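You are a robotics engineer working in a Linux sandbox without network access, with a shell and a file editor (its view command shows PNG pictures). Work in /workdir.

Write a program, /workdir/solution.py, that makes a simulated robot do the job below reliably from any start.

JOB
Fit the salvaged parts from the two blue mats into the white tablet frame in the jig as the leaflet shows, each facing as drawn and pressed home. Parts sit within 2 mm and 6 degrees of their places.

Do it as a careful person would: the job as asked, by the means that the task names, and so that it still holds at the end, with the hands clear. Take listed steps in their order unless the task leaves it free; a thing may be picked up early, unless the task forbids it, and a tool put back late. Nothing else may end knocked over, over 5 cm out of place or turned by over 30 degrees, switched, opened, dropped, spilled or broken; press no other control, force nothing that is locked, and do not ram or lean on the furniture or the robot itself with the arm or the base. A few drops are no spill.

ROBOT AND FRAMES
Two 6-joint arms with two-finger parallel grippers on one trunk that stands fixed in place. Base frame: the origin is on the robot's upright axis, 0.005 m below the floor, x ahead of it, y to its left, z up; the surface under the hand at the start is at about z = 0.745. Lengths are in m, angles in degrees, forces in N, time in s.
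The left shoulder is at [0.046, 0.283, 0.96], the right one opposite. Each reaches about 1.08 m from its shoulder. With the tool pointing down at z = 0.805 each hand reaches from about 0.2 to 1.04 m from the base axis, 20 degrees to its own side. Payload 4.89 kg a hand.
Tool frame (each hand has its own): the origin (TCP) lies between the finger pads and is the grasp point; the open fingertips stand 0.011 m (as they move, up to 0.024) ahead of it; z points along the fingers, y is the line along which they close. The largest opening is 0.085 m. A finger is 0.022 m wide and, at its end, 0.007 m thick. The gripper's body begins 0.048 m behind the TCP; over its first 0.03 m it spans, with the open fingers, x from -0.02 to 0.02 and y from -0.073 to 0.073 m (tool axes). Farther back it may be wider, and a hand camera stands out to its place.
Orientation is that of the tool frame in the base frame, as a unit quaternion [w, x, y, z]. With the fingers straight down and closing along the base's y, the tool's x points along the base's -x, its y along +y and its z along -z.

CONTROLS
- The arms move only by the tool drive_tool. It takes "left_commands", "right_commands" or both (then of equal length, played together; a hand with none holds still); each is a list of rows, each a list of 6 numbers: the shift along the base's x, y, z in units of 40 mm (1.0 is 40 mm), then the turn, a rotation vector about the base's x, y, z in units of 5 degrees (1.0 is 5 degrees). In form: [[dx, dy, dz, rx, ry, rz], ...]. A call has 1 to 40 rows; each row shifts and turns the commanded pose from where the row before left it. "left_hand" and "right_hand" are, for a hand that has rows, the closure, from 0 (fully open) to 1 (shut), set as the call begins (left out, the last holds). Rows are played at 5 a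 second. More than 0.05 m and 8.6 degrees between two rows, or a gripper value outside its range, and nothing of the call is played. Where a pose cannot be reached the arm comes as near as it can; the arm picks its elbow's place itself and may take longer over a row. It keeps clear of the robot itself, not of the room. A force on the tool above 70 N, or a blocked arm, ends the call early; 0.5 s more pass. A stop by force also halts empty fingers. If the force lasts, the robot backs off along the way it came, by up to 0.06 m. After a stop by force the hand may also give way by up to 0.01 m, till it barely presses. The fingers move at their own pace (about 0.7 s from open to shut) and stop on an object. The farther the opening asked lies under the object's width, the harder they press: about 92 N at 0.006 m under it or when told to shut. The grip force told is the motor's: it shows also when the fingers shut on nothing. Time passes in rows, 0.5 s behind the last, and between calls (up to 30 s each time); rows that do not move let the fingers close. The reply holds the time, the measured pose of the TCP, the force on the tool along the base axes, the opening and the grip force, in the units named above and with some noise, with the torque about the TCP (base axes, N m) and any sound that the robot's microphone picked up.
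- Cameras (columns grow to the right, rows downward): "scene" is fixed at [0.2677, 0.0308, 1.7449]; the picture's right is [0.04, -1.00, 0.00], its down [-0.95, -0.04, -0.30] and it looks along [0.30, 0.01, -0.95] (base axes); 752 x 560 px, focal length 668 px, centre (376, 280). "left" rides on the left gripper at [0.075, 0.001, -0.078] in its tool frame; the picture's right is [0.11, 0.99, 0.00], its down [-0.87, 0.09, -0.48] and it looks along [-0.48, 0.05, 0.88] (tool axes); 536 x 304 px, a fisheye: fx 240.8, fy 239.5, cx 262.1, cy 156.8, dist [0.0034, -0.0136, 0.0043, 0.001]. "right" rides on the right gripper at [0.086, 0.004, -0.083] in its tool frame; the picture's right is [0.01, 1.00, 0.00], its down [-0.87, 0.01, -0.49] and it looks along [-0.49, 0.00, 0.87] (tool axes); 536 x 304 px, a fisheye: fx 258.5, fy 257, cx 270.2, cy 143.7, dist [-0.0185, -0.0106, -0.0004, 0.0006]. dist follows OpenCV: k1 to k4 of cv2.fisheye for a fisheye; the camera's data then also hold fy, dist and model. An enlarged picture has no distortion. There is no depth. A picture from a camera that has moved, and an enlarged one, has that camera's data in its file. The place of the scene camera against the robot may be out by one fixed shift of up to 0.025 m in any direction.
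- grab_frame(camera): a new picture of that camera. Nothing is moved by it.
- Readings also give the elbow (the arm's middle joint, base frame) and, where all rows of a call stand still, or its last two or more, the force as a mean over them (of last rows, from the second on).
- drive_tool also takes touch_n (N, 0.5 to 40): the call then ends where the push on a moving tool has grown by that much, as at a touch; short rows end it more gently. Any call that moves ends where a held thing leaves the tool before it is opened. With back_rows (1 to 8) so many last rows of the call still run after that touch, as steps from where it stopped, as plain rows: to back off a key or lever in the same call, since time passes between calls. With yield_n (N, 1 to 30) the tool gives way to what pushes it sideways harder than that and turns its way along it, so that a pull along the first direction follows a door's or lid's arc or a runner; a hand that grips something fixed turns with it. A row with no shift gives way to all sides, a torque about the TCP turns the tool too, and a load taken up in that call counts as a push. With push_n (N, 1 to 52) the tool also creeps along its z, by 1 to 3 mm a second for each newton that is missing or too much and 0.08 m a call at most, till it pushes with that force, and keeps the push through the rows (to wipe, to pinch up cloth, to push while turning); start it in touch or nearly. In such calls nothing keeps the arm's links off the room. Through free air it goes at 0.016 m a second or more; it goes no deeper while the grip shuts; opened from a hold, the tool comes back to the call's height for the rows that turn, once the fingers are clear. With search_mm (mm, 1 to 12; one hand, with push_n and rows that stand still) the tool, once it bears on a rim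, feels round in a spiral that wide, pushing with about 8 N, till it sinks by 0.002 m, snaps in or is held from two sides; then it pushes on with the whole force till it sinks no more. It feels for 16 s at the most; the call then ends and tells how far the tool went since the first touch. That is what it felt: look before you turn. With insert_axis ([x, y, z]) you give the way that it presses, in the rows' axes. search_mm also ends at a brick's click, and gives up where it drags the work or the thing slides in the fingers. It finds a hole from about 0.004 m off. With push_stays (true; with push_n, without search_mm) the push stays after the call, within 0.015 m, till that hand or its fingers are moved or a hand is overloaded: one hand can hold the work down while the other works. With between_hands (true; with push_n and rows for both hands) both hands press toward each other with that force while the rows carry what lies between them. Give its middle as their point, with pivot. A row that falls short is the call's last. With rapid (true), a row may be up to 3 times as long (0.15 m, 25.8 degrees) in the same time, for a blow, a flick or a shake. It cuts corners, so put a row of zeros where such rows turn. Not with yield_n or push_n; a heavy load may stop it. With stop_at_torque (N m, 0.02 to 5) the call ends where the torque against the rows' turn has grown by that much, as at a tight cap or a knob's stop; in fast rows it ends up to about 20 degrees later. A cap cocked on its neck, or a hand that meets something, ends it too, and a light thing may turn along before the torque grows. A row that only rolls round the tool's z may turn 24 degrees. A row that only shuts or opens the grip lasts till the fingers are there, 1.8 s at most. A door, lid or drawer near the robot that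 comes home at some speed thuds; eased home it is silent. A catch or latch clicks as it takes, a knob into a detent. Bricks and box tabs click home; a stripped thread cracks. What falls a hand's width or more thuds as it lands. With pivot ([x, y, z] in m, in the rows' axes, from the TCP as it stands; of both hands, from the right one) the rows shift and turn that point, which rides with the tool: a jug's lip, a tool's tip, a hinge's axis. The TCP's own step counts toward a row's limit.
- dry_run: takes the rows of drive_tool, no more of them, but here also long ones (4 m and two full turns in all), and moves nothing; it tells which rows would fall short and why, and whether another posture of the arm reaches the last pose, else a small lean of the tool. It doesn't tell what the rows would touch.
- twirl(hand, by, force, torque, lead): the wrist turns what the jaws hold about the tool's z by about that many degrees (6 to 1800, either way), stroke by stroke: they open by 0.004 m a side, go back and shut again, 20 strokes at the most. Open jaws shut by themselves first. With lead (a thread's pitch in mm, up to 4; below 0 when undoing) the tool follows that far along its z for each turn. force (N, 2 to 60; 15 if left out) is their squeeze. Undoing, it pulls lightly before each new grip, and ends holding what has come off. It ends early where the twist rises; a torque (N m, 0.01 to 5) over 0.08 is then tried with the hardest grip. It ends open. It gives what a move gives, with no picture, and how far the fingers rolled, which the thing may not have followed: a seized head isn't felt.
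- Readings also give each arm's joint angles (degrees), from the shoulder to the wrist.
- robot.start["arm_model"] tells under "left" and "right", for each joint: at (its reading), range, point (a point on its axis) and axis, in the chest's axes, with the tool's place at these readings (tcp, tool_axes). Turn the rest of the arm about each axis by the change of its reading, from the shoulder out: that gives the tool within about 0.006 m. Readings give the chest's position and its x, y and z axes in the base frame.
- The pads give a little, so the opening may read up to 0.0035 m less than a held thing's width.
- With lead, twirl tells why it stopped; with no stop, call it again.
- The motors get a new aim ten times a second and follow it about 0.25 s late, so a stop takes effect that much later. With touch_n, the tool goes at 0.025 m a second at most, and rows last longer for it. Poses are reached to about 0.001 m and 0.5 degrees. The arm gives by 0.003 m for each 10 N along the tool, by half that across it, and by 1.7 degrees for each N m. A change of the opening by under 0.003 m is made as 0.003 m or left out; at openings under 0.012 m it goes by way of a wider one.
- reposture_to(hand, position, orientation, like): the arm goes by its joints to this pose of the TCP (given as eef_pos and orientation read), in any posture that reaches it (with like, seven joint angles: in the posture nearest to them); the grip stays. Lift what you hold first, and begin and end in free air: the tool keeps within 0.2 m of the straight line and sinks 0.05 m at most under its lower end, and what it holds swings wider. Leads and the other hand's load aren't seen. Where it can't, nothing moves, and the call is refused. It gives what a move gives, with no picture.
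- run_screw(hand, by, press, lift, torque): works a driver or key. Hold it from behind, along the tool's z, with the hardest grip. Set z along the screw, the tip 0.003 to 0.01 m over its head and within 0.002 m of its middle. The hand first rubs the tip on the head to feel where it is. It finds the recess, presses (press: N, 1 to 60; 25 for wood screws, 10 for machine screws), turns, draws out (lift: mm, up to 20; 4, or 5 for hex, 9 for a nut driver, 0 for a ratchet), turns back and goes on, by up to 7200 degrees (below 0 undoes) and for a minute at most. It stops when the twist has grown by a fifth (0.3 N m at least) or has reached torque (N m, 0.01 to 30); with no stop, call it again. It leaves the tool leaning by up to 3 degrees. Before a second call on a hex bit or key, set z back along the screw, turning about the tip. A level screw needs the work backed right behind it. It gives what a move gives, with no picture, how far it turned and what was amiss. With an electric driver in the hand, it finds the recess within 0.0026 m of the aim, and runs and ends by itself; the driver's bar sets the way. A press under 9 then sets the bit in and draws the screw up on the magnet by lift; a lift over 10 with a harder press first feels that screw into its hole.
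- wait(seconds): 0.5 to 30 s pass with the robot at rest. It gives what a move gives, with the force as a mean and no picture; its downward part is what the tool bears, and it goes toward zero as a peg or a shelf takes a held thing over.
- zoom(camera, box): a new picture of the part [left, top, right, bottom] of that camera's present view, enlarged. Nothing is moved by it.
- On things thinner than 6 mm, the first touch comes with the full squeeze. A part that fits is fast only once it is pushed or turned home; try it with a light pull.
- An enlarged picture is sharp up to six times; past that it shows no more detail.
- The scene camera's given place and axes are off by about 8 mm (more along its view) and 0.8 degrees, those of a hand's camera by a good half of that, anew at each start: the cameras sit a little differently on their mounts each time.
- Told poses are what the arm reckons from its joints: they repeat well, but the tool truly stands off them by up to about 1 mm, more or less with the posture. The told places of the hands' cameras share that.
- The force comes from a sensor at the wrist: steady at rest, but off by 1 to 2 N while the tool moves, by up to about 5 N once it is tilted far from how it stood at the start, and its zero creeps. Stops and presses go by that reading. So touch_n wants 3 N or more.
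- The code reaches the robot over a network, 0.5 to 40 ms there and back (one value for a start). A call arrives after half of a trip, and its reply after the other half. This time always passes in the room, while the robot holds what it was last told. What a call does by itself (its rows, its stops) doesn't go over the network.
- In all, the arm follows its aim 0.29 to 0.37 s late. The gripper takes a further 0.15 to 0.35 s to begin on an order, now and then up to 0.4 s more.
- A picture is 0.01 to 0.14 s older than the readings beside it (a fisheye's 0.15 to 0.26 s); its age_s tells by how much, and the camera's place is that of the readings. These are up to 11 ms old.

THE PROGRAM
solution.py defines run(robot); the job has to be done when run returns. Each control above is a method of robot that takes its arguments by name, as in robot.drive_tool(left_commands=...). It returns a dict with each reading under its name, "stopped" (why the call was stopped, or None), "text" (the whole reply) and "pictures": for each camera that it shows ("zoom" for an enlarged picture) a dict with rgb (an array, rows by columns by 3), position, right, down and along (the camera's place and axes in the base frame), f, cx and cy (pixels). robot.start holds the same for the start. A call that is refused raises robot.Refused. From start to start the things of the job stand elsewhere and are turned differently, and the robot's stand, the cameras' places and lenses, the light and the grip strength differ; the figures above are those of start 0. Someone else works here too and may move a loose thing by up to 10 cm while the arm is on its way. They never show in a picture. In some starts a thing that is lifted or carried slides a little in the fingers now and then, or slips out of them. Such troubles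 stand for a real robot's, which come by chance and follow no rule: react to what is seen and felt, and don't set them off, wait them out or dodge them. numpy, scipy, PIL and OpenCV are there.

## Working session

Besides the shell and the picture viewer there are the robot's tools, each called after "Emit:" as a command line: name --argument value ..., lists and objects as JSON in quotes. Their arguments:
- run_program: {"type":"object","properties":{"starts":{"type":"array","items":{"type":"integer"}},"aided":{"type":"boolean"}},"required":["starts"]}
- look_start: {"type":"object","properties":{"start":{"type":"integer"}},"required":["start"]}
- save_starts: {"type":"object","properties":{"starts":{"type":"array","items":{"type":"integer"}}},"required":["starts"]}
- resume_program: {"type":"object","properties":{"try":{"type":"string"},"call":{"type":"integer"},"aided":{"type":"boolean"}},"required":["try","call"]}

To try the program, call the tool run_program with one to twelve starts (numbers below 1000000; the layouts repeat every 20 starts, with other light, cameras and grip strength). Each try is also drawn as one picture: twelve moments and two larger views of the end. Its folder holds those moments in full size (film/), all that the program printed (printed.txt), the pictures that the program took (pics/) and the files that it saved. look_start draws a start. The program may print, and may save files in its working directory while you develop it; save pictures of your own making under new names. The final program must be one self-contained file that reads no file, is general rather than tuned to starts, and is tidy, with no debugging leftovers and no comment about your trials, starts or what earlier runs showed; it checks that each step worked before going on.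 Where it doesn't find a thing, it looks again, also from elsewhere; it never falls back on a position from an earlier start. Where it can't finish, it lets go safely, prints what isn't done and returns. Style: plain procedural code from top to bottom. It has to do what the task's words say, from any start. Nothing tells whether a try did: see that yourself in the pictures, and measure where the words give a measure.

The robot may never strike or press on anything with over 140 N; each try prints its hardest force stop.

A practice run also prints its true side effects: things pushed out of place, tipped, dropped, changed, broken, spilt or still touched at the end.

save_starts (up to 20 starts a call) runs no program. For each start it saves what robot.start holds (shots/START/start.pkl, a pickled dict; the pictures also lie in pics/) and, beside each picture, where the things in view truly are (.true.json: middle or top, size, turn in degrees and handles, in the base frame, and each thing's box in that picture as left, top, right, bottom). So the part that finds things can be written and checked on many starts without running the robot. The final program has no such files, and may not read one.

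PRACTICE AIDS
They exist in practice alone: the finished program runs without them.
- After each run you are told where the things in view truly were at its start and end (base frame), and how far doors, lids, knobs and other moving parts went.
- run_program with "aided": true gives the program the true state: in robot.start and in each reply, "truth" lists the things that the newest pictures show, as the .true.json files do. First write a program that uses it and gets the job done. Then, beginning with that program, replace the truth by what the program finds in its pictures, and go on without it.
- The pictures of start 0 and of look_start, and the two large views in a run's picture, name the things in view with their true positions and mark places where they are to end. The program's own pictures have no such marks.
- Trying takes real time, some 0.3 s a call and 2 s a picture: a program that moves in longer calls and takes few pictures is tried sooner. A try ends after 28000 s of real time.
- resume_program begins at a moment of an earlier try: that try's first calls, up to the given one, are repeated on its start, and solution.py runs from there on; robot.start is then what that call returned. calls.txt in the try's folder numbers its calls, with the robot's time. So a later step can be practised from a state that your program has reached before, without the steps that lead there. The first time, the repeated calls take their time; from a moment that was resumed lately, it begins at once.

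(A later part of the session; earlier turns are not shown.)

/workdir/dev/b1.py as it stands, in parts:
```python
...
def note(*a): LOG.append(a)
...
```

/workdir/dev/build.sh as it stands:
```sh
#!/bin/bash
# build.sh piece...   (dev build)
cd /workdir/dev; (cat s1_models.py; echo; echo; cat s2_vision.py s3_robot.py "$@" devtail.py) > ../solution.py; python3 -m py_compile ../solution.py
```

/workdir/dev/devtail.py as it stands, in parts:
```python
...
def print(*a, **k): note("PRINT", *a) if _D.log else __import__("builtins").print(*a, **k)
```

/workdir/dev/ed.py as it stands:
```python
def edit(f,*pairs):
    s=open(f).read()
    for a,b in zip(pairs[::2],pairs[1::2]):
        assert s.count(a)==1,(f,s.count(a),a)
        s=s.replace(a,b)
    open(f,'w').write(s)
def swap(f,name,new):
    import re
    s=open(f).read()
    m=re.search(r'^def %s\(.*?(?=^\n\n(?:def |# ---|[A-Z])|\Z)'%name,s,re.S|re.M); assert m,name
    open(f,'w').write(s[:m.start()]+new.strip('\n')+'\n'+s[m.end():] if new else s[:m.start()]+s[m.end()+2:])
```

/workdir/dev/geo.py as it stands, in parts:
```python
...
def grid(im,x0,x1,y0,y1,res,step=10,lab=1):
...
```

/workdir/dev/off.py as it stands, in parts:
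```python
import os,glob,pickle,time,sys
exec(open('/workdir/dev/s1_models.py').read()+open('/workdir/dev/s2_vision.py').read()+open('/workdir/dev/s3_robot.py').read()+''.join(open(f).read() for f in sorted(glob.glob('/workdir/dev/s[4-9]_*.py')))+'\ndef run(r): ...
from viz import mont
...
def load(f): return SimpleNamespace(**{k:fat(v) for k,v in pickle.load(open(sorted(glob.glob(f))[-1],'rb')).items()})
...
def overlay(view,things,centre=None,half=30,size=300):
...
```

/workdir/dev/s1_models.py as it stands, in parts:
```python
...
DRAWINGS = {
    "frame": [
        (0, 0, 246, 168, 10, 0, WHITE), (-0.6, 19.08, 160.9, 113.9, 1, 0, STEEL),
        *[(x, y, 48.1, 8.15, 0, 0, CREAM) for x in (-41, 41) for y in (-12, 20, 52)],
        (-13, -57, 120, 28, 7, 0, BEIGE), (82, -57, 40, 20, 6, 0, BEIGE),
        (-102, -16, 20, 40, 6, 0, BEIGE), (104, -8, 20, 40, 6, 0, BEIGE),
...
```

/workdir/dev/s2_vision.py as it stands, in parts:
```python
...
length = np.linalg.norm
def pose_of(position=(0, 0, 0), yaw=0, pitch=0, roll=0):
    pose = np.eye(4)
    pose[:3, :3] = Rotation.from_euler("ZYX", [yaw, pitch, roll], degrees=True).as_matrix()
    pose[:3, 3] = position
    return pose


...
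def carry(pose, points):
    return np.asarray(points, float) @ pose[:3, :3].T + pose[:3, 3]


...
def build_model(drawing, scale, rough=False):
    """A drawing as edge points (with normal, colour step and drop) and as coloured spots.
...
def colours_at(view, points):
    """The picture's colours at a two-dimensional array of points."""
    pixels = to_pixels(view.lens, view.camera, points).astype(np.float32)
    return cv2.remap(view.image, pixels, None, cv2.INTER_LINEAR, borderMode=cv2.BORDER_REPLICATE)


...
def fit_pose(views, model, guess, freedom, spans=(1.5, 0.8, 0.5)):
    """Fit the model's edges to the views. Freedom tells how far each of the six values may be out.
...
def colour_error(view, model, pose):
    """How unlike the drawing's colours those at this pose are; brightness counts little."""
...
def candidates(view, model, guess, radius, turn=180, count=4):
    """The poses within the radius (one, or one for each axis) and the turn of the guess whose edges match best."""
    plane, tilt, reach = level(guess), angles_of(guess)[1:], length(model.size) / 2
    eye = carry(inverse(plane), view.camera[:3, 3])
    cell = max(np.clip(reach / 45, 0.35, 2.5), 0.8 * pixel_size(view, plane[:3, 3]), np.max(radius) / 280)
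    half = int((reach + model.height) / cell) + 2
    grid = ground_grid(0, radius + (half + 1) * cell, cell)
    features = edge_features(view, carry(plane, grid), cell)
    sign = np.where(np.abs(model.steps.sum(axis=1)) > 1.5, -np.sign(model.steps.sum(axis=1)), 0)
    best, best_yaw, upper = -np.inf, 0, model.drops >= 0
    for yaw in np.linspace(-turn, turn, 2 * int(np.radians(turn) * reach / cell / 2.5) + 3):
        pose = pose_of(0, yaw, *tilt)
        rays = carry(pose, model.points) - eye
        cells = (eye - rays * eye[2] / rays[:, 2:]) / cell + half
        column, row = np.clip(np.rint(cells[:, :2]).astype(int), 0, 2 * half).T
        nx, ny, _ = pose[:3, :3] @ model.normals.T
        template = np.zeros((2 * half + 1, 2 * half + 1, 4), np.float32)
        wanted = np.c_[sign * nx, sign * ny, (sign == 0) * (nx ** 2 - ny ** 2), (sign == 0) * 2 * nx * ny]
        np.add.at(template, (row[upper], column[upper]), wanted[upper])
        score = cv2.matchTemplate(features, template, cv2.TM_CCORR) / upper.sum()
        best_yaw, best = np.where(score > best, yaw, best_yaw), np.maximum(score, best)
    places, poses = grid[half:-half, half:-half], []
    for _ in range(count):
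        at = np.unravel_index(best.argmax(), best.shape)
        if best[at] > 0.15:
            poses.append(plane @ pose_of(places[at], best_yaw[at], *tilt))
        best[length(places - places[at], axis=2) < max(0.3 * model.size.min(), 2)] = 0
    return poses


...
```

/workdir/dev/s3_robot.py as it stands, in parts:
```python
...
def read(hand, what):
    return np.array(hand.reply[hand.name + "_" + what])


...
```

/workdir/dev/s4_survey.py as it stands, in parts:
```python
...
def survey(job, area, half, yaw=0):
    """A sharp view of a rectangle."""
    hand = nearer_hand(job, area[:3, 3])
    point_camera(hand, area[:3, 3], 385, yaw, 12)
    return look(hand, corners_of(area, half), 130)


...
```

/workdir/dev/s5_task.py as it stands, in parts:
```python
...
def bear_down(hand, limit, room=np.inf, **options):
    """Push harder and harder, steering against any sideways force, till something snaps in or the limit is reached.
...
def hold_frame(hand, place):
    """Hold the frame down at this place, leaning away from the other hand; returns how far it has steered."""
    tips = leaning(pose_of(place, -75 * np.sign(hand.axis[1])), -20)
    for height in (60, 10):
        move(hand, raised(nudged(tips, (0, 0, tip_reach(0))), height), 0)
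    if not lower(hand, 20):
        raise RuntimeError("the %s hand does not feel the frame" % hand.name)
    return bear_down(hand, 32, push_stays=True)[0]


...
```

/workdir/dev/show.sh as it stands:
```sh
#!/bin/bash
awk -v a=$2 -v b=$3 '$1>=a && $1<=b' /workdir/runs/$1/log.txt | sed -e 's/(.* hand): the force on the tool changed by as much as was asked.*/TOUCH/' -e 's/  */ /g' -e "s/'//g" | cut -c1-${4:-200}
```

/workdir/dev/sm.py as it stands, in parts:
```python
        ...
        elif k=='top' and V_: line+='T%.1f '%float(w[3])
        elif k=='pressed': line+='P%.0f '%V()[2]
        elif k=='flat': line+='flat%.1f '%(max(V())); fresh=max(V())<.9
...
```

View /tmp/v.png

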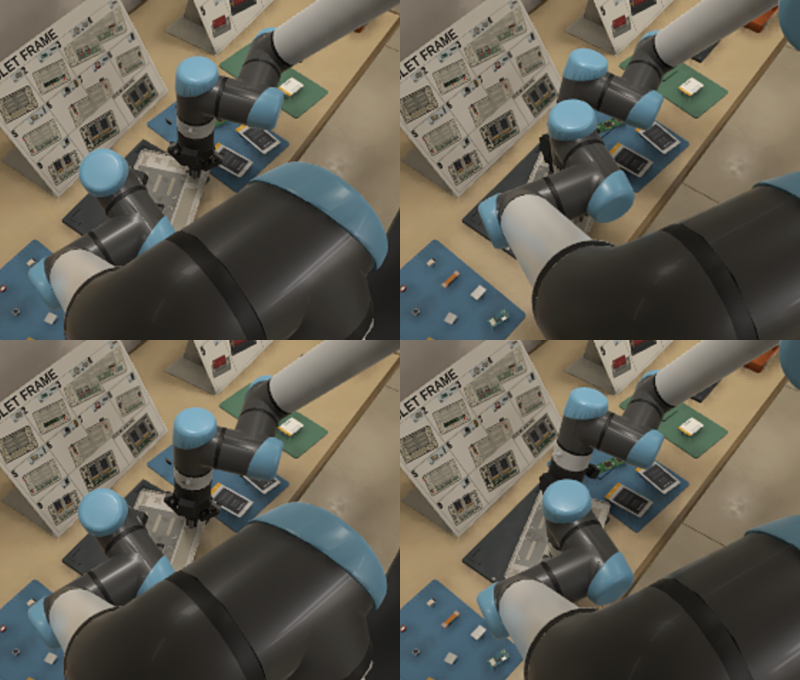

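```bash
cd /workdir/dev; ./show.sh 032_start242 370 373 330; ./show.sh 032_start252 1544 1547 330; grep -n "spot\|examine\|search" ../runs/032_start267/log.txt | sed -n 14,60p | cut -d: -f2- | sed -e 's/  */ /g' | cut -c1-110
```

```text
370 661 . l 4 {push_n: 52} [492.1 86.9 773.8] [-3.5 -0.2 49.7] w 0.0 g 15 
371 662 . l 4 {push_n: 52} [491.6 87. 773.6] [-3.8 -0.3 52.4] w 0.0 g 15 
371 662 pressed [-3.8 -0.3 52.4] False [-13. 3. 0.]
372 664 . l 5 [495.1 86.5 776.5] [0.2 1.2 3.9] w 0.0 g 20 stops so far: 1, the hardest at 70 N / stopped in row 5 (left hand): the force on the tool passed its limit at 70 N (the readings are from after the stop); the commanded pose is now the measured one
373 665 . l 2 [493.3 87. 815. ] [-0.6 0.7 0.4] w 0.0 g 20 stops so far: 1, the hardest at 70 N
1544 2747 . l 14 {touch_n: 4} [593.2 117.8 778.5] [-1.7 1.3 4. ] w 0.0 g 13 
1544 2747 top -3.276 False
1545 2750 . l 14 {push_n: 5} [592.8 118.2 776.7] [-0.4 1. 4.1] w 0.0 g 13 
1546 2753 . l 14 {push_n: 5} [591.3 116.8 776.6] [0.7 1.1 5. ] w 0.0 g 13 stops so far: 1, the hardest at 70 N / stopped in row 12 (left hand): the force on the tool passed its limit at 70 N (the readings are from after the stop); the commanded pose is now the measured one
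1547 2755 . l 4 {push_n: 8} [591.1 116.8 774.5] [2. 2.2 5.1] w 0.0 g 13 stops so far: 1, the hardest at 70 N
59 95 spot long shield can 0.989 <556.89 430.83 746.58 | -92.14 -0.02 -0.01>
59 95 spot square shield can 0.985 <560.85 373.96 744.74 | -175.66 -0.01 -0.03>
59 95 spot side key 0.463 <627.14 339.46 745.31 | 151.22 0.78 0.02>
66 140 examine 0 -0.125 0 0 <632.30 338.09 749.35 | -28.35 0.00 0.00>
71 144 search side key [632.3 338.09 749.35] 0.748 <608.96 247.24 749.95 | -68.98 1.44 -0.01>
77 166 examine 0 0.655 0 0 <608.66 246.86 748.35 | -67.87 0.00 0.00>
77 166 examine 1 0.461 -0.050 1 <608.78 246.06 754.40 | -158.76 0.00 0.00>
77 166 examine 2 0.648 -1 2 <608.73 246.78 748.30 | -157.27 0.00 0.00>
82 171 search side key [598.14 323.49 738.64] 0.725 <608.44 247.17 750.00 | -68.93 1.46 -0.01>
88 192 examine 0 0.489 0 0 <611.91 248.27 748.41 | -68.66 0.00 0.00>
88 192 examine 1 0.585 -0.050 1 <609.01 246.44 749.69 | -159.13 0.00 0.00>
88 192 examine 2 0.630 -1 2 <608.72 246.97 748.37 | -158.66 0.00 0.00>
93 196 search side key [594.78 420.87 738.64] 0.457 <562.91 316.88 748.67 | 113.46 0.12 0.06>
99 217 examine 0 0.390 0 0 <564.03 306.11 749.19 | -71.67 0.00 0.00>
99 217 examine 1 0.397 -0.050 1 <562.57 305.89 752.64 | -159.51 0.00 0.00>
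99 217 examine 2 0.311 -1 2 <563.21 304.61 751.73 | -161.48 9.23 12.78>
104 222 search side key [453.18 318.49 738.64] 0.579 <533.11 216.41 740.09 | -68.73 1.36 -0.03>
110 243 examine 0 0.453 0 0 <538.67 219.20 751.29 | -68.65 0.00 0.00>
110 243 examine 1 0.356 -0.050 1 <534.22 228.50 742.16 | 6.52 0.00 0.00>
110 243 examine 2 0.428 -1 2 <544.71 221.55 751.33 | -158.84 0.00 0.00>
115 248 search side key [449.82 415.87 738.64] 0.172 <543.03 433.49 747.35 | 179.51 0.87 -0.03>
120 258 search side key [610.73 116.07 748.64] 0.416 <597.18 -22.59 748.12 | 108.87 0.43 -0.01>
127 282 examine 0 0.442 0 0 <607.13 -16.60 746.68 | -68.77 0.00 0.00>
127 282 examine 1 0.456 -0.050 1 <609.48 -16.94 747.57 | -158.60 0.00 0.00>
127 282 examine 2 0.440 -1 2 <606.96 -16.66 746.68 | -158.73 0.00 0.00>
132 287 search side key [ 646.6 -109.67 738.64] 0.490 <658.52 1.80 738.78 | 111.46 -0.02 -0.05>
139 314 examine 0 0.458 0 0 <653.25 -1.04 740.74 | -68.73 0.00 0.00>
139 314 examine 1 0.367 -0.050 1 <645.63 -1.16 748.67 | 21.43 0.00 0.00>
139 314 examine 2 0.475 -1 2 <653.14 -1.08 740.73 | 21.38 0.00 0.00>
145 323 search side key [ 515.19 -150.34 738.64] 0.483 <516.63 -269.75 748.40 | -78.81 -0.50 0.05>
151 342 examine 0 0.917 0 0 <518.30 -271.22 741.76 | -73.65 0.00 0.00>
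151 342 examine 1 0.598 -0.050 1 <518.58 -271.88 742.19 | 16.39 0.00 0.00>
151 342 examine 2 0.889 -1 2 <518.29 -271.25 741.75 | -163.66 0.00 0.00>
```

```bash
cd /workdir/dev; grep -h " mats " ../runs/032_start2{67,47}/log.txt; cat > a.py <<'E'
exec(open('/workdir/dev/off.py').read())
from PIL import Image
k=load('../runs/032_start267/k*survey.pkl')
im=Image.fromarray(np.clip(k.views[1].image,0,255).astype(np.uint8)); im.thumbnail((450,450))
fs=sorted(f for f in glob.glob('../runs/032_start267/pics/*right*.png')); print(fs[:4])
a=Image.open(fs[1]).convert('RGB')
o=Image.new('RGB',(1000,450)); o.paste(im,(0,0)); o.paste(a,(455,0)); o.save('/tmp/v.png')
E
python3 a.py
```

```text
42 76 mats [[<523.98 369.68 738.64 | 1.97 0.00 0.00> [145.05  97.44]] [<596.34 -179.92 738.64 | 17.20 0.00 0.00> [137.56 104.5 ]]]
42 77 mats [[<523.43 369.11 739.34 | 2.29 0.00 0.00> [145.44  97.96]] [<597.67 -179.17 739.34 | 17.20 0.00 0.00> [137.8  104.06]]]
['../runs/032_start267/pics/000_right.png', '../runs/032_start267/pics/046_right.png']
```

View /tmp/v.png

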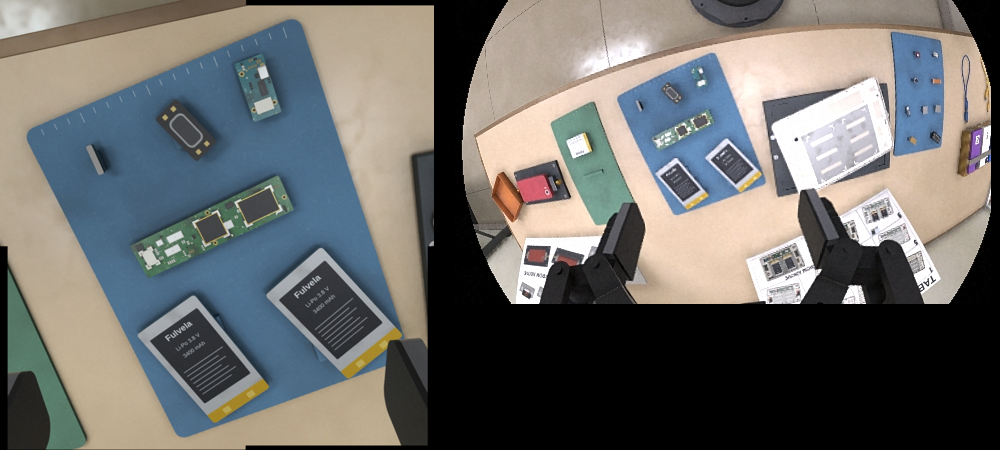

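```bash
cd /workdir/dev; cat > a.py <<'E'
exec(open('/workdir/dev/off.py').read())
k=load('../runs/032_start267/k*survey.pkl')
v=k.views[1]; m=build_model(DRAWINGS['side key'],k.scale)
ims=[]
for p in candidates(v,m,k.middles[1],np.array([127,94]),90,count=14):
    q,s=fit_pose([v],m,p,(3,3,2,5,1,1))
    if length(q[:2,3]-(519,-271))<20:
        note(p,q,s,colour_error(v,m,q),np.median(colours_at(v,carry(q,m.spots)[None])[0],axis=0)); ims.append(overlay(v,[(m,q)],half=20))
for p in candidates(v,m,pose_of((519,-271,746.6)),10,90,count=4):
    q,s=fit_pose([v],m,p,(3,3,2,5,1,1)); note('L',p,q,s,colour_error(v,m,q),np.median(colours_at(v,carry(q,m.spots)[None])[0],axis=0)); ims.append(overlay(v,[(m,q)],half=20))
from PIL import Image
Image.fromarray(np.hstack(ims[:4])).save('/tmp/v.png')
E
python3 a.py
```

```text
0 0 <516.89 -271.46 746.64 | -72.80 0.00 0.00> <518.45 -271.67 745.93 | -73.72 -0.23 -0.03> 0.485 0.143 [136.64 136.83 136.02]
0 0 <514.73 -272.13 746.64 | -72.80 0.00 0.00> <513.76 -272.87 746.58 | -73.53 -0.22 0.02> 0.158 0.313 [118.82 127.67 134.09]
0 0 <519.06 -270.79 746.64 | -72.80 0.00 0.00> <518.47 -271.68 745.89 | -73.71 -0.26 -0.00> 0.442 0.143 [136.69 136.87 135.99]
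0 0 L <518.30 -269.95 746.60 | -72.00 0.00 0.00> <518.06 -270.32 746.28 | -73.80 -0.91 -0.01> 1.000 0.033 [137.6  137.73 136.68]
0 0 L <516.20 -270.65 746.60 | -72.00 0.00 0.00> <517.73 -270.31 746.66 | -73.79 -0.94 -0.01> 1.000 0.035 [137.47 137.69 136.56]
0 0 L <520.75 -269.25 746.60 | -72.00 0.00 0.00> <520.81 -269.45 746.59 | -73.80 -1.09 0.01> 0.519 0.083 [137.28 137.54 136.35]
0 0 L <514.10 -271.35 746.60 | -72.00 0.00 0.00> <513.27 -271.57 746.76 | -73.75 -0.75 0.02> 0.498 0.123 [136.71 136.96 135.76]
```

View /tmp/v.png

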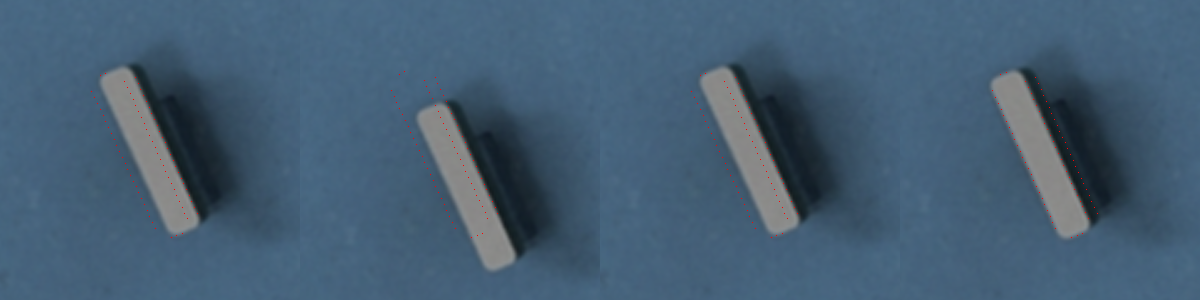

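```bash
cd /workdir/dev; cat > a2.py <<'E'
from ed import *
edit('s2_vision.py','''    places, poses = grid[half:-half, half:-half], []
''','''    places, poses = grid[half:-half, half:-half] * (1 - model.points[upper, 2].mean() / eye[2]), []
''')
edit('s5_task.py','bear_down(hand, 32, push_stays=True)','bear_down(hand, 44, push_stays=True)')
E
python3 a2.py; python3 a.py | head -3; ./show.sh 032_start259 741 752 150 | head -20; echo; ./show.sh 032_start279 252 264 150;  echo; ./show.sh 032_start259 110 120 150
```

```text
0 0 <518.08 -270.09 746.64 | -72.80 0.00 0.00> <518.05 -270.31 746.30 | -73.80 -0.91 -0.02> 1.000 0.033 [137.6  137.73 136.68]
0 0 <515.95 -270.75 746.64 | -72.80 0.00 0.00> <517.35 -270.23 747.34 | -73.78 -0.98 0.00> 0.873 0.039 [137.49 137.62 136.5 ]
0 0 <520.21 -269.43 746.64 | -72.80 0.00 0.00> <520.26 -269.59 746.64 | -73.82 -1.07 -0.00> 0.534 0.072 [137.33 137.47 136.36]
741 1179 frame 0.997 <0.37 0.09 -0.01 | 0.01 0.08 -0.10>
742 1179 see 0.926 <0.18 -0.26 0.20 | -0.04 -0.16 0.11>
742 1179 flat <0.22 -0.22 0.17 | -0.02 0.04 0.15> [0.05 0.01 0.28 0.32] 0.992
743 1182 . r 10 {right_hand: 0.0} [ 650.3 -128.4 1106.4] [ 0.4 -0.1 -1.3] w 85.1 g 0 
745 1182 ===== battery left face 0 seat 10.214 <0.00 0.00 0.00 | -90.00 0.00 0.00>
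746 1186 . r 14 [ 401.6 -503.4 945.4] [ 0.8 0. -0.5] w 85.1 g 0 
747 1190 . l 22 {left_hand: 0.0} [ 567.9 -233.2 825.4] [ 0.9 -0.9 -1.4] w 85.1 g 0 
748 1190 see 0.943 <-0.80 0.70 0.30 | 0.06 0.06 0.35>
749 1193 . l 5 [ 549. -219.7 792.6] [ 0.9 -1.1 0. ] w 85.1 g 0 
750 1193 see 0.936 <0.17 0.15 0.38 | -0.04 0.05 0.13>
750 1193 seen <548.58 -220.29 752.18 | 88.20 0.00 0.00> moved <-0.73 0.69 0.38 | 0.06 0.00 0.00>
751 1195 . l 3 {left_hand: 1.0} [ 548.8 -220.8 787.1] [ 0.6 -1.5 0.2] w 0.0 g 60 
752 1196 . l 1 {left_hand: 1.0} [ 548.8 -220.8 787.1] [ 0.8 -1.6 0.1] w 0.0 g 60 

252 450 see 0.905 <-0.21 -0.17 0.20 | 179.95 0.12 -0.23>
253 453 . l 5 [683.5 239.4 790.8] [ 0.4 -0.8 1.1] w 85.2 g 0 
254 453 see 0.846 <-0.14 -0.34 0.03 | 0.08 0.07 0.56>
254 453 seen <684.13 239.60 750.88 | -94.28 0.00 0.00> moved <-0.27 -0.07 -0.42 | -0.05 0.00 0.00>
255 455 . l 3 {left_hand: 1.0} [685.2 239.3 785.8] [-0.7 -0.3 0.9] w 0.0 g 36 
256 456 . l 1 {left_hand: 1.0} [685.2 239.3 785.8] [-0.7 -0.3 0.8] w 0.0 g 36 
257 458 . l 14 {touch_n: 4} [685.4 239.2 777.7] [ 0.7 -0.8 1.7] w 0.0 g 35 stopped in row 11 TOUCH
257 458 touched 0.060
258 459 . l 1 [685.2 239.2 787.2] [ 0.5 -0.3 -0.1] w 0.0 g 36 
259 460 . l 3 {left_hand: 0.44} [683.6 239.3 792. ] [ 0.6 -1. 0.5] w 48.4 g 0 
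260 461 . l 1 {left_hand: 0.44} [683.7 239.4 792. ] [ 0.4 -1. 0.6] w 48.4 g 0 
261 466 . l 20 {touch_n: 4} [684.2 239.2 771.3] [0.3 0.6 0.9] w 48.4 g 0 
262 467 . l 1 {left_hand: 0.55} [684.2 239.1 771.3] [0.3 0.3 0.9] w 40.8 g 18 
262 467 grip -0.160 17.8 depth 4.872 [0.3 0.3 0.9] <-0.10 0.00 -20.39 | -90.00 0.00 0.00>
263 469 . l 8 [683.9 238.9 781.2] [ 0. -0.7 0. ] w 40.8 g 17 
263 469 load [-0.54 0.63 -0.49]
264 470 . l 1 [683.8 239.1 800.7] [ 0.5 -0.8 -0.6] w 40.8 g 17 

110 207 . r 14 {touch_n: 4} [ 651.7 -285.2 778.4] [0.1 0. 0.1] w 0.0 g 62 stopped in row 11 TOUCH
110 207 touched -0.726
111 208 . r 1 [ 651.6 -285.5 788.5] [-0.1 -0.4 -0.6] w 0.0 g 62 
112 210 . r 4 {right_hand: 0.58} [ 628.3 -333.9 792.8] [ 0. -0.2 -0.7] w 36.0 g 0 
113 210 . r 1 {right_hand: 0.58} [ 628.4 -333.7 792.7] [ 0. -0.2 -0.5] w 36.0 g 0 
114 215 . r 19 {touch_n: 4} [ 628.5 -333.6 773.8] [ 0.6 -0.4 -0.3] w 36.0 g 0 
115 216 . r 1 {right_hand: 0.7} [ 628.5 -333.6 773.9] [ 0.7 -0.4 -0.2] w 28.7 g 28 
115 216 grip 0.024 27.5 depth 4.203 [ 0.7 -0.4 -0.2] <53.95 -0.00 -22.67 | 0.00 0.00 0.00>
116 218 . r 8 [ 628.4 -333.6 783.6] [ 0.2 -0.3 -1. ] w 28.7 g 28 
116 218 load [ 0.22 0.1 -0.43]
117 219 . r 1 [ 628.6 -333.7 802.2] [ 0. -0.3 -0.4] w 28.7 g 28 
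118 224 . r 20 [536.9 8.2 804.6] [ 0. -0.6 -0.5] w 28.7 g 28 
119 224 frame 1.000 <-0.36 0.25 -0.00 | 0.11 0.05 0.05>
120 226 . r 4 [537.2 9.4 789.3] [ 0.1 -0.6 -0.5] w 28.7 g 28 
```

```bash
cd /workdir/dev; ./show.sh 032_start279 269 277 150; echo; ./show.sh 032_start259 755 758 150; echo;  ./show.sh 032_start259 122 129 150; cat > a.py <<'E'
exec(open('/workdir/dev/off.py').read())
ims=[]
for f in ['032_start279/k0269*','032_start279/k0277*','031_start227/k029?_hover*','031_start227/k030[0-5]_see*']:
    k=load('../runs/'+f); m=build_model(DRAWINGS['flex link'],k.scale)
    ims.append(overlay(k.views[0],[(m,k.pose)],half=35,size=280))
from PIL import Image
Image.fromarray(np.hstack(ims[:4])).save('/tmp/v.png')
E
python3 a.py
```

```text
269 476 hover 0.470 <0.04 0.38 0.02 | 0.72 -0.22 0.16> grip 17.3
269 476 slid 0.597 <0.29 -0.40 1.35 | 1.93 -0.70 0.90>
270 477 . l 3 [ 576.3 -106.8 790.8] [ 0.7 -0.4 0.3] w 40.8 g 17 
271 480 . l 11 {touch_n: 4} [ 575.6 -106.2 784.4] [ 0. -0.4 1.2] w 40.8 g 17 stopped in row 10 TOUCH
271 480 landed <-0.79 -0.22 1.88 | 0.10 -0.01 0.18> tips 0.102 [ 0. -0.4 1.2] False
272 482 . l 1 {left_hand: 0.47} [ 575.6 -106.3 784.4] [ 0.2 -0.2 0.7] w 44.8 g 0 
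273 483 . l 2 [ 575.6 -106.7 812.3] [-0.2 -1. -0.2] w 44.8 g 0 
274 484 . l 1 {left_hand: 0.57} [ 576.1 -105.9 812.3] [-0.2 -1.1 0.6] w 36.8 g 0 
275 486 . l 6 {left_hand: 0.0} [ 596.1 -105.1 830.2] [ 0. -0.5 -0.2] w 85.2 g 0 
276 486 frame 0.996 <0.00 -0.11 -0.05 | -0.17 -0.09 0.06>
277 486 see 0.878 <-0.20 -0.14 0.25 | 151.29 -1.03 -1.18>
277 486 released <-0.19 -0.10 0.00 | -28.71 1.03 1.18>

755 1201 . l 3 {left_hand: 0.24} [ 548.2 -220.7 789.8] [ 1.4 -1.5 0.5] w 64.4 g 0 
756 1202 . l 1 {left_hand: 0.24} [ 548.2 -220.7 789.7] [ 1.2 -1.9 0.3] w 64.4 g 0 
757 1203 . l 6 {touch_n: 4} [ 548.1 -220.8 783.3] [ 1.1 -1.4 0.1] w 64.4 g 0 
758 1204 . l 1 {left_hand: 0.36} [ 548. -220.8 783.3] [ 1.2 -1.8 -0.2] w 54.2 g 0 

122 226 hover 0.929 <0.86 -0.07 0.10 | -0.06 -0.25 -0.04> grip 27.8
123 227 . r 3 [536.1 9.3 788.4] [ 0.5 -0.1 -0.3] w 28.7 g 28 
124 230 . r 11 {touch_n: 4} [536.5 9.6 781.3] [ 0.5 -0.1 0.1] w 28.7 g 28 stopped in row 11 TOUCH
124 230 landed <-0.10 0.04 0.87 | -0.26 -0.32 0.23> tips -0.306 [ 0.5 -0.1 0.1] False
125 231 . r 1 {right_hand: 0.62} [535.3 9.7 781.2] [0.7 0. 0.3] w 32.9 g 0 
126 232 . r 2 [536.1 9. 809.5] [ 0.3 -0.6 -0.4] w 32.9 g 0 
127 233 . r 1 {right_hand: 0.71} [536. 8.9 809.6] [ 0.3 -0.7 -0.4] w 24.8 g 0 
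128 236 . r 12 {right_hand: 0.0} [598.4 -50.5 831.3] [ 0. -0.3 -0.9] w 85.1 g 0 
129 236 frame 0.889 <-0.98 -5.34 0.63 | -6.07 -0.68 0.47>
```

View /tmp/v.png

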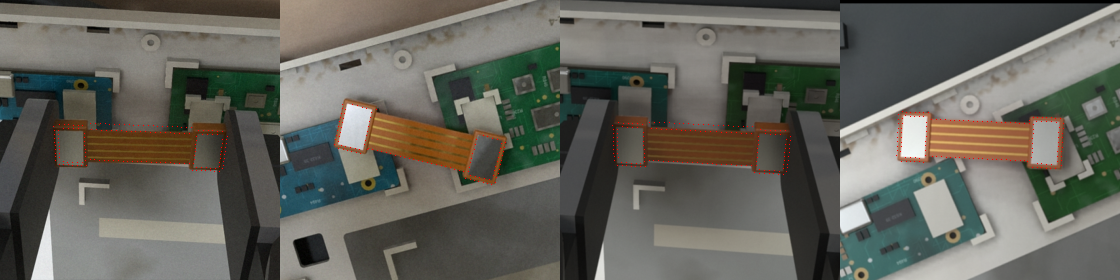

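```bash
cd /workdir/dev; sed -i "s/elif k=='pressed': line+='P%.0f '%V()\[2\]/elif k=='pressed': line+='P%.0f '%V()[2]/" sm.py; ./build.sh s4_survey.py s5_task.py
```

```text
(no output)
```

Emit:
run_program --starts '[242,252,239,272,282,287,294,299]'

```text
start 242: the program ran to its end; ended at 1537 s after 861 calls; force stops 0; side effects: none; picture: runs/034_start242/film.png
truly, at the start (base frame, m): flat tablet battery middle [0.661, 0.379, 0.747], turned -53.0 degrees; flat tablet battery middle [0.677, 0.278, 0.747], turned -94.0 degrees; black tablet speaker middle [0.489, 0.359, 0.747], turned -64.0 degrees; black tablet speaker middle [0.698, -0.255, 0.748], turned -17.0 degrees; green main board middle [0.57, 0.305, 0.747], turned 100.0 degrees; teal charging board middle [0.498, 0.295, 0.746], turned 174.0 degrees; long shield can middle [0.616, -0.253, 0.746], turned -86.0 degrees; square shield can middle [0.628, -0.321, 0.746], turned -97.0 degrees; orange flex link middle [0.551, -0.276, 0.746], turned -85.0 degrees; white headphone jack middle [0.48, -0.28, 0.748], turned -108.0 degrees; gold aerial block middle [0.636, -0.378, 0.747], turned -83.0 degrees; camera module middle [0.487, -0.362, 0.748], turned -91.0 degrees; red buzzer motor middle [0.559, -0.367, 0.748], turned 97.0 degrees; narrow blue board middle [0.709, -0.35, 0.747], turned -83.0 degrees; grey side key middle [0.507, 0.237, 0.748], turned -80.0 degrees; blue parts mat middle [0.591, -0.319, 0.739], turned -83.0 degrees
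truly, at the end (base frame, m): flat tablet battery middle [0.625, -0.035, 0.754], turned -76.0 degrees; flat tablet battery middle [0.604, 0.047, 0.754], turned -76.0 degrees; black tablet speaker middle [0.553, 0.098, 0.754], turned -76.0 degrees; black tablet speaker middle [0.613, -0.105, 0.754], turned -76.0 degrees; green main board middle [0.535, -0.001, 0.754], turned -76.0 degrees; teal charging board middle [0.559, -0.096, 0.753], turned -75.0 degrees; long shield can middle [0.525, 0.037, 0.756], turned -75.0 degrees; square shield can middle [0.535, -0.001, 0.756], turned -165.0 degrees; orange flex link middle [0.552, -0.068, 0.757], turned -75.0 degrees; white headphone jack middle [0.508, 0.087, 0.755], turned -76.0 degrees; gold aerial block middle [0.601, 0.101, 0.754], turned -76.0 degrees; camera module middle [0.635, 0.116, 0.755], turned -166.0 degrees; red buzzer motor middle [0.659, -0.093, 0.754], turned 105.0 degrees; narrow blue board middle [0.687, -0.078, 0.753], turned -75.0 degrees; grey side key middle [0.608, 0.132, 0.755], turned -75.0 degrees; blue charging lead middle [0.495, 0.499, 0.736]

start 252: the program ran to its end; ended at 1536 s after 876 calls; force stops 0; side effects: none; picture: runs/034_start252/film.png
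truly, at the start (base frame, m): flat tablet battery middle [0.574, 0.279, 0.746], turned -65.0 degrees; flat tablet battery middle [0.572, 0.166, 0.746], turned 82.0 degrees; black tablet speaker middle [0.382, 0.28, 0.746], turned 70.0 degrees; black tablet speaker middle [0.379, 0.222, 0.746], turned 100.0 degrees; green main board middle [0.466, 0.215, 0.746], turned 107.0 degrees; teal charging board middle [0.615, -0.334, 0.745], turned -80.0 degrees; long shield can middle [0.553, -0.317, 0.745], turned 99.0 degrees; square shield can middle [0.538, -0.381, 0.745], turned -62.0 degrees; orange flex link middle [0.479, -0.316, 0.744], turned -94.0 degrees; white headphone jack middle [0.411, -0.317, 0.746], turned -87.0 degrees; gold aerial block middle [0.538, -0.441, 0.745], turned -95.0 degrees; camera module middle [0.468, -0.414, 0.747], turned -90.0 degrees; red buzzer motor middle [0.406, -0.391, 0.746], turned -95.0 degrees; narrow blue board middle [0.609, -0.429, 0.745], turned -95.0 degrees; grey side key middle [0.38, 0.154, 0.746], turned -89.0 degrees; bare tablet frame middle [0.553, -0.009, 0.751], turned -75.0 degrees
truly, at the end (base frame, m): flat tablet battery middle [0.586, -0.043, 0.751], turned -75.0 degrees; flat tablet battery middle [0.564, 0.038, 0.752], turned -75.0 degrees; black tablet speaker middle [0.513, 0.088, 0.754], turned -76.0 degrees; black tablet speaker middle [0.574, -0.113, 0.75], turned 105.0 degrees; green main board middle [0.496, -0.01, 0.752], turned -75.0 degrees; teal charging board middle [0.52, -0.104, 0.749], turned -76.0 degrees; long shield can middle [0.486, 0.027, 0.755], turned 104.0 degrees; square shield can middle [0.496, -0.01, 0.754], turned -75.0 degrees; orange flex link middle [0.513, -0.076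, 0.753], turned -76.0 degrees; white headphone jack middle [0.468, 0.078, 0.754], turned -76.0 degrees; gold aerial block middle [0.561, 0.092, 0.753], turned 106.0 degrees; camera module middle [0.595, 0.107, 0.755], turned -163.0 degrees; red buzzer motor middle [0.62, -0.101, 0.75], turned -166.0 degrees; narrow blue board middle [0.647, -0.085, 0.75], turned -74.0 degrees; grey side key middle [0.568, 0.122, 0.755], turned -75.0 degrees; white battery middle [0.422, -0.563, 0.746], turned -102.0 degrees

start 239: the program ran to its end; ended at 1617 s after 893 calls; force stops 1, the hardest at 70 N; side effects: none; picture: runs/034_start239/film.png
truly, at the start (base frame, m): flat tablet battery middle [0.529, -0.323, 0.753], turned 75.0 degrees; flat tablet battery middle [0.548, -0.22, 0.753], turned 88.0 degrees; black tablet speaker middle [0.716, -0.358, 0.754], turned 89.0 degrees; black tablet speaker middle [0.736, -0.298, 0.754], turned -90.0 degrees; green main board middle [0.651, -0.285, 0.753], turned 65.0 degrees; teal charging board middle [0.551, 0.247, 0.753], turned -109.0 degrees; long shield can middle [0.619, 0.229, 0.752], turned -92.0 degrees; square shield can middle [0.627, 0.298, 0.752], turned -80.0 degrees; orange flex link middle [0.684, 0.24, 0.752], turned 86.0 degrees; white headphone jack middle [0.742, 0.235, 0.754], turned 80.0 degrees; gold aerial block middle [0.623, 0.352, 0.753], turned -83.0 degrees; camera module middle [0.69, 0.327, 0.754], turned 86.0 degrees; red buzzer motor middle [0.75, 0.308, 0.754], turned 86.0 degrees; narrow blue board middle [0.559, 0.345, 0.753], turned 71.0 degrees; grey side key middle [0.74, -0.24, 0.754], turned 81.0 degrees; bare tablet frame middle [0.614, -0.037, 0.758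], turned -71.0 degrees
truly, at the end (base frame, m): flat tablet battery middle [0.624, 0.009, 0.758], turned -70.0 degrees; flat tablet battery middle [0.653, -0.069, 0.758], turned -70.0 degrees; black tablet speaker middle [0.649, -0.14, 0.76], turned -70.0 degrees; black tablet speaker middle [0.568, 0.055, 0.76], turned 110.0 degrees; green main board middle [0.56, -0.045, 0.761], turned -70.0 degrees; teal charging board middle [0.594, -0.136, 0.76], turned -70.0 degrees; long shield can middle [0.547, -0.009, 0.763], turned -71.0 degrees; square shield can middle [0.56, -0.045, 0.763], turned -69.0 degrees; orange flex link middle [0.584, -0.109, 0.763], turned 110.0 degrees; white headphone jack middle [0.524, 0.04, 0.761], turned -70.0 degrees; gold aerial block middle [0.615, 0.063, 0.758], turned -70.0 degrees; camera module middle [0.648, 0.081, 0.758], turned 20.0 degrees; red buzzer motor middle [0.693, -0.123, 0.758], turned 21.0 degrees; narrow blue board middle [0.719, -0.105, 0.756], turned -70.0 degrees; grey side key middle [0.619, 0.094, 0.758], turned 110.0 degrees; white battery middle [0.543, -0.521, 0.753], turned -101.0 degrees

start 272: the program ran to its end; ended at 1479 s after 848 calls; force stops 0; side effects: none; picture: runs/034_start272/film.png
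truly, at the start (base frame, m): flat tablet battery middle [0.574, 0.279, 0.746], turned -65.0 degrees; flat tablet battery middle [0.572, 0.167, 0.746], turned 82.0 degrees; black tablet speaker middle [0.382, 0.28, 0.746], turned 70.0 degrees; black tablet speaker middle [0.379, 0.223, 0.746], turned 100.0 degrees; green main board middle [0.466, 0.215, 0.746], turned 107.0 degrees; teal charging board middle [0.615, -0.333, 0.745], turned -80.0 degrees; long shield can middle [0.554, -0.316, 0.745], turned 99.0 degrees; square shield can middle [0.538, -0.38, 0.745], turned -62.0 degrees; orange flex link middle [0.479, -0.316, 0.744], turned -94.0 degrees; white headphone jack middle [0.411, -0.317, 0.746], turned -87.0 degrees; gold aerial block middle [0.538, -0.441, 0.745], turned -95.0 degrees; camera module middle [0.468, -0.414, 0.747], turned -90.0 degrees; red buzzer motor middle [0.406, -0.391, 0.746], turned -95.0 degrees; narrow blue board middle [0.609, -0.429, 0.745], turned -95.0 degrees; grey side key middle [0.38, 0.154, 0.746], turned -89.0 degrees; blue parts mat middle [0.508, -0.375, 0.738], turned -95.0 degrees
truly, at the end (base frame, m): flat tablet battery middle [0.588, -0.043, 0.751], turned -75.0 degrees; flat tablet battery middle [0.566, 0.038, 0.752], turned -75.0 degrees; black tablet speaker middle [0.514, 0.088, 0.754], turned -75.0 degrees; black tablet speaker middle [0.577, -0.113, 0.75], turned 105.0 degrees; green main board middle [0.498, -0.011, 0.751], turned -75.0 degrees; teal charging board middle [0.523, -0.104, 0.749], turned -75.0 degrees; long shield can middle [0.487, 0.027, 0.755], turned 105.0 degrees; square shield can middle [0.498, -0.011, 0.754], turned -75.0 degrees; orange flex link middle [0.515, -0.077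, 0.753], turned -76.0 degrees; white headphone jack middle [0.47, 0.077, 0.754], turned -75.0 degrees; gold aerial block middle [0.562, 0.091, 0.753], turned 104.0 degrees; camera module middle [0.596, 0.107, 0.755], turned -164.0 degrees; red buzzer motor middle [0.622, -0.101, 0.75], turned 105.0 degrees; narrow blue board middle [0.65, -0.085, 0.75], turned -75.0 degrees; grey side key middle [0.569, 0.122, 0.755], turned -75.0 degrees; white battery middle [0.422, -0.563, 0.746], turned -102.0 degrees

start 282: the program ran to its end; ended at 1383 s after 808 calls; force stops 0; side effects: none; picture: runs/034_start282/film.png
truly, at the start (base frame, m): flat tablet battery middle [0.661, 0.379, 0.747], turned -53.0 degrees; flat tablet battery middle [0.677, 0.278, 0.747], turned -95.0 degrees; black tablet speaker middle [0.49, 0.359, 0.747], turned -64.0 degrees; black tablet speaker middle [0.698, -0.256, 0.748], turned -17.0 degrees; green main board middle [0.57, 0.305, 0.747], turned 100.0 degrees; teal charging board middle [0.498, 0.295, 0.746], turned 174.0 degrees; long shield can middle [0.616, -0.254, 0.746], turned -86.0 degrees; square shield can middle [0.627, -0.322, 0.746], turned -97.0 degrees; orange flex link middle [0.55, -0.276, 0.746], turned -84.0 degrees; white headphone jack middle [0.479, -0.28, 0.748], turned -108.0 degrees; gold aerial block middle [0.636, -0.378, 0.747], turned -83.0 degrees; camera module middle [0.486, -0.362, 0.748], turned -91.0 degrees; red buzzer motor middle [0.559, -0.367, 0.748], turned 97.0 degrees; narrow blue board middle [0.709, -0.35, 0.747], turned -83.0 degrees; grey side key middle [0.507, 0.237, 0.748], turned -80.0 degrees; blue parts mat middle [0.591, -0.32, 0.739], turned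 -83.0 degrees
truly, at the end (base frame, m): flat tablet battery middle [0.608, 0.043, 0.754], turned -75.0 degrees; flat tablet battery middle [0.629, -0.038, 0.754], turned -75.0 degrees; black tablet speaker middle [0.556, 0.095, 0.754], turned -75.0 degrees; black tablet speaker middle [0.618, -0.108, 0.754], turned -75.0 degrees; green main board middle [0.539, -0.004, 0.754], turned -75.0 degrees; teal charging board middle [0.563, -0.099, 0.753], turned -75.0 degrees; long shield can middle [0.529, 0.034, 0.756], turned -75.0 degrees; square shield can middle [0.539, -0.004, 0.756], turned -165.0 degrees; orange flex link middle [0.556, -0.071, 0.757], turned -74.0 degrees; white headphone jack middle [0.511, 0.084, 0.755], turned -76.0 degrees; gold aerial block middle [0.604, 0.098, 0.754], turned -76.0 degrees; camera module middle [0.638, 0.113, 0.755], turned -165.0 degrees; red buzzer motor middle [0.663, -0.096, 0.754], turned 105.0 degrees; narrow blue board middle [0.691, -0.08, 0.753], turned -75.0 degrees; grey side key middle [0.611, 0.129, 0.755], turned -75.0 degrees; blue charging lead middle [0.497, 0.5, 0.736]

start 287: the program ran to its end; ended at 2091 s after 1114 calls; force stops 1, the hardest at 70 N; side effects: none; picture: runs/034_start287/film.png
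truly, at the start (base frame, m): flat tablet battery middle [0.654, -0.104, 0.744], turned 129.0 degrees; flat tablet battery middle [0.684, -0.21, 0.744], turned 122.0 degrees; black tablet speaker middle [0.634, 0.431, 0.746], turned -27.0 degrees; black tablet speaker middle [0.504, -0.205, 0.745], turned -51.0 degrees; green main board middle [0.576, -0.194, 0.744], turned -69.0 degrees; teal charging board middle [0.479, -0.153, 0.744], turned -165.0 degrees; long shield can middle [0.558, 0.431, 0.744], turned 88.0 degrees; square shield can middle [0.561, 0.374, 0.744], turned -86.0 degrees; orange flex link middle [0.486, 0.423, 0.744], turned -88.0 degrees; white headphone jack middle [0.418, 0.422, 0.746], turned -102.0 degrees; gold aerial block middle [0.636, 0.335, 0.745], turned 151.0 degrees; camera module middle [0.49, 0.333, 0.746], turned 78.0 degrees; red buzzer motor middle [0.427, 0.346, 0.746], turned -87.0 degrees; narrow blue board middle [0.564, 0.308, 0.745], turned -159.0 degrees; grey side key middle [0.519, -0.271, 0.745], turned 106.0 degrees; blue parts mat middle [0.524, 0.372, 0.737], turned -88.0 degrees
truly, at the end (base frame, m): flat tablet battery middle [0.658, 0.085, 0.751], turned -66.0 degrees; flat tablet battery middle [0.625, 0.161, 0.75], turned -66.0 degrees; black tablet speaker middle [0.658, 0.015, 0.752], turned -67.0 degrees; black tablet speaker middle [0.566, 0.204, 0.751], turned -67.0 degrees; green main board middle [0.564, 0.104, 0.752], turned -67.0 degrees; teal charging board middle [0.603, 0.016, 0.752], turned -66.0 degrees; long shield can middle [0.549, 0.14, 0.754], turned 114.0 degrees; square shield can middle [0.564, 0.104, 0.754], turned 115.0 degrees; orange flex link middle [0.591, 0.042,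 0.755], turned -67.0 degrees; white headphone jack middle [0.524, 0.186, 0.752], turned -66.0 degrees; gold aerial block middle [0.613, 0.214, 0.75], turned 113.0 degrees; camera module middle [0.644, 0.234, 0.75], turned 24.0 degrees; red buzzer motor middle [0.7, 0.034, 0.752], turned -65.0 degrees; narrow blue board middle [0.725, 0.053, 0.75], turned -67.0 degrees; grey side key middle [0.615, 0.246, 0.75], turned 114.0 degrees; blue charging lead middle [0.465, 0.602, 0.734]

start 294: the program ran to its end; ended at 1359 s after 791 calls; force stops 0; side effects: none; picture: runs/034_start294/film.png
truly, at the start (base frame, m): flat tablet battery middle [0.772, 0.465, 0.758], turned -120.0 degrees; flat tablet battery middle [0.758, 0.351, 0.758], turned 62.0 degrees; black tablet speaker middle [0.582, 0.505, 0.758], turned 101.0 degrees; black tablet speaker middle [0.571, 0.44, 0.758], turned 108.0 degrees; green main board middle [0.657, 0.423, 0.758], turned -83.0 degrees; teal charging board middle [0.819, -0.172, 0.757], turned 83.0 degrees; long shield can middle [0.743, -0.173, 0.756], turned 112.0 degrees; square shield can middle [0.742, -0.233, 0.756], turned 107.0 degrees; orange flex link middle [0.676, -0.186, 0.756], turned -84.0 degrees; white headphone jack middle [0.604, -0.186, 0.758], turned 93.0 degrees; gold aerial block middle [0.751, -0.294, 0.757], turned -86.0 degrees; camera module middle [0.676, -0.277, 0.758], turned -99.0 degrees; red buzzer motor middle [0.612, -0.263, 0.758], turned 82.0 degrees; narrow blue board middle [0.824, -0.271, 0.757], turned 90.0 degrees; grey side key middle [0.558, 0.371, 0.758], turned -99.0 degrees; blue parts mat middle [0.711, -0.232, 0.75], turned -86.0 degrees
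truly, at the end (base frame, m): flat tablet battery middle [0.694, 0.114, 0.761], turned -56.0 degrees; flat tablet battery middle [0.742, 0.042, 0.763], turned -56.0 degrees; black tablet speaker middle [0.756, -0.029, 0.764], turned 124.0 degrees; black tablet speaker middle [0.626, 0.146, 0.761], turned 124.0 degrees; green main board middle [0.643, 0.044, 0.762], turned -56.0 degrees; teal charging board middle [0.7, -0.039, 0.763], turned -56.0 degrees; long shield can middle [0.621, 0.077, 0.764], turned 124.0 degrees; square shield can middle [0.643, 0.044, 0.764], turned 35.0 degrees; orange flex link middle [0.683, -0.015, 0.766], turned -54.0 degrees; white headphone jack middle [0.586, 0.12, 0.761], turned -56.0 degrees; gold aerial block middle [0.672, 0.165, 0.76], turned -56.0 degrees; camera module middle [0.699, 0.192, 0.762], turned -145.0 degrees; red buzzer motor middle [0.796, -0.002, 0.764], turned 35.0 degrees; narrow blue board middle [0.817, 0.023, 0.763], turned -56.0 degrees; grey side key middle [0.668, 0.198, 0.761], turned -55.0 degrees; blue charging lead middle [0.567, 0.644, 0.746]

start 299: the program ran to its end; ended at 1505 s after 875 calls; force stops 1, the hardest at 70 N; side effects: none; picture: runs/034_start299/film.png
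truly, at the start (base frame, m): flat tablet battery middle [0.529, -0.323, 0.753], turned 75.0 degrees; flat tablet battery middle [0.548, -0.22, 0.753], turned 88.0 degrees; black tablet speaker middle [0.716, -0.358, 0.754], turned 89.0 degrees; black tablet speaker middle [0.736, -0.298, 0.754], turned -90.0 degrees; green main board middle [0.651, -0.285, 0.753], turned 65.0 degrees; teal charging board middle [0.551, 0.247, 0.753], turned -109.0 degrees; long shield can middle [0.619, 0.229, 0.752], turned -92.0 degrees; square shield can middle [0.627, 0.298, 0.752], turned -80.0 degrees; orange flex link middle [0.684, 0.24, 0.752], turned 86.0 degrees; white headphone jack middle [0.742, 0.235, 0.754], turned 80.0 degrees; gold aerial block middle [0.623, 0.352, 0.753], turned -83.0 degrees; camera module middle [0.69, 0.327, 0.754], turned 86.0 degrees; red buzzer motor middle [0.75, 0.308, 0.754], turned 86.0 degrees; narrow blue board middle [0.559, 0.345, 0.753], turned 71.0 degrees; grey side key middle [0.74, -0.24, 0.754], turned 81.0 degrees; blue parts mat middle [0.621, -0.281, 0.746], turned 81.0 degrees
truly, at the end (base frame, m): flat tablet battery middle [0.652, -0.069, 0.759], turned -69.0 degrees; flat tablet battery middle [0.622, 0.01, 0.758], turned -69.0 degrees; black tablet speaker middle [0.648, -0.14, 0.76], turned -69.0 degrees; black tablet speaker middle [0.566, 0.055, 0.759], turned 111.0 degrees; green main board middle [0.559, -0.045, 0.76], turned -70.0 degrees; teal charging board middle [0.593, -0.136, 0.76], turned -70.0 degrees; long shield can middle [0.545, -0.009, 0.762], turned -71.0 degrees; square shield can middle [0.559, -0.045, 0.762], turned -70.0 degrees; orange flex link middle [0.583, -0.109, 0.763], turned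 111.0 degrees; white headphone jack middle [0.523, 0.04, 0.76], turned -68.0 degrees; gold aerial block middle [0.613, 0.063, 0.757], turned -69.0 degrees; camera module middle [0.646, 0.082, 0.758], turned 20.0 degrees; red buzzer motor middle [0.692, -0.123, 0.759], turned 21.0 degrees; narrow blue board middle [0.718, -0.105, 0.758], turned -70.0 degrees; grey side key middle [0.617, 0.094, 0.758], turned 110.0 degrees; white battery middle [0.543, -0.521, 0.753], turned -101.0 degrees
```

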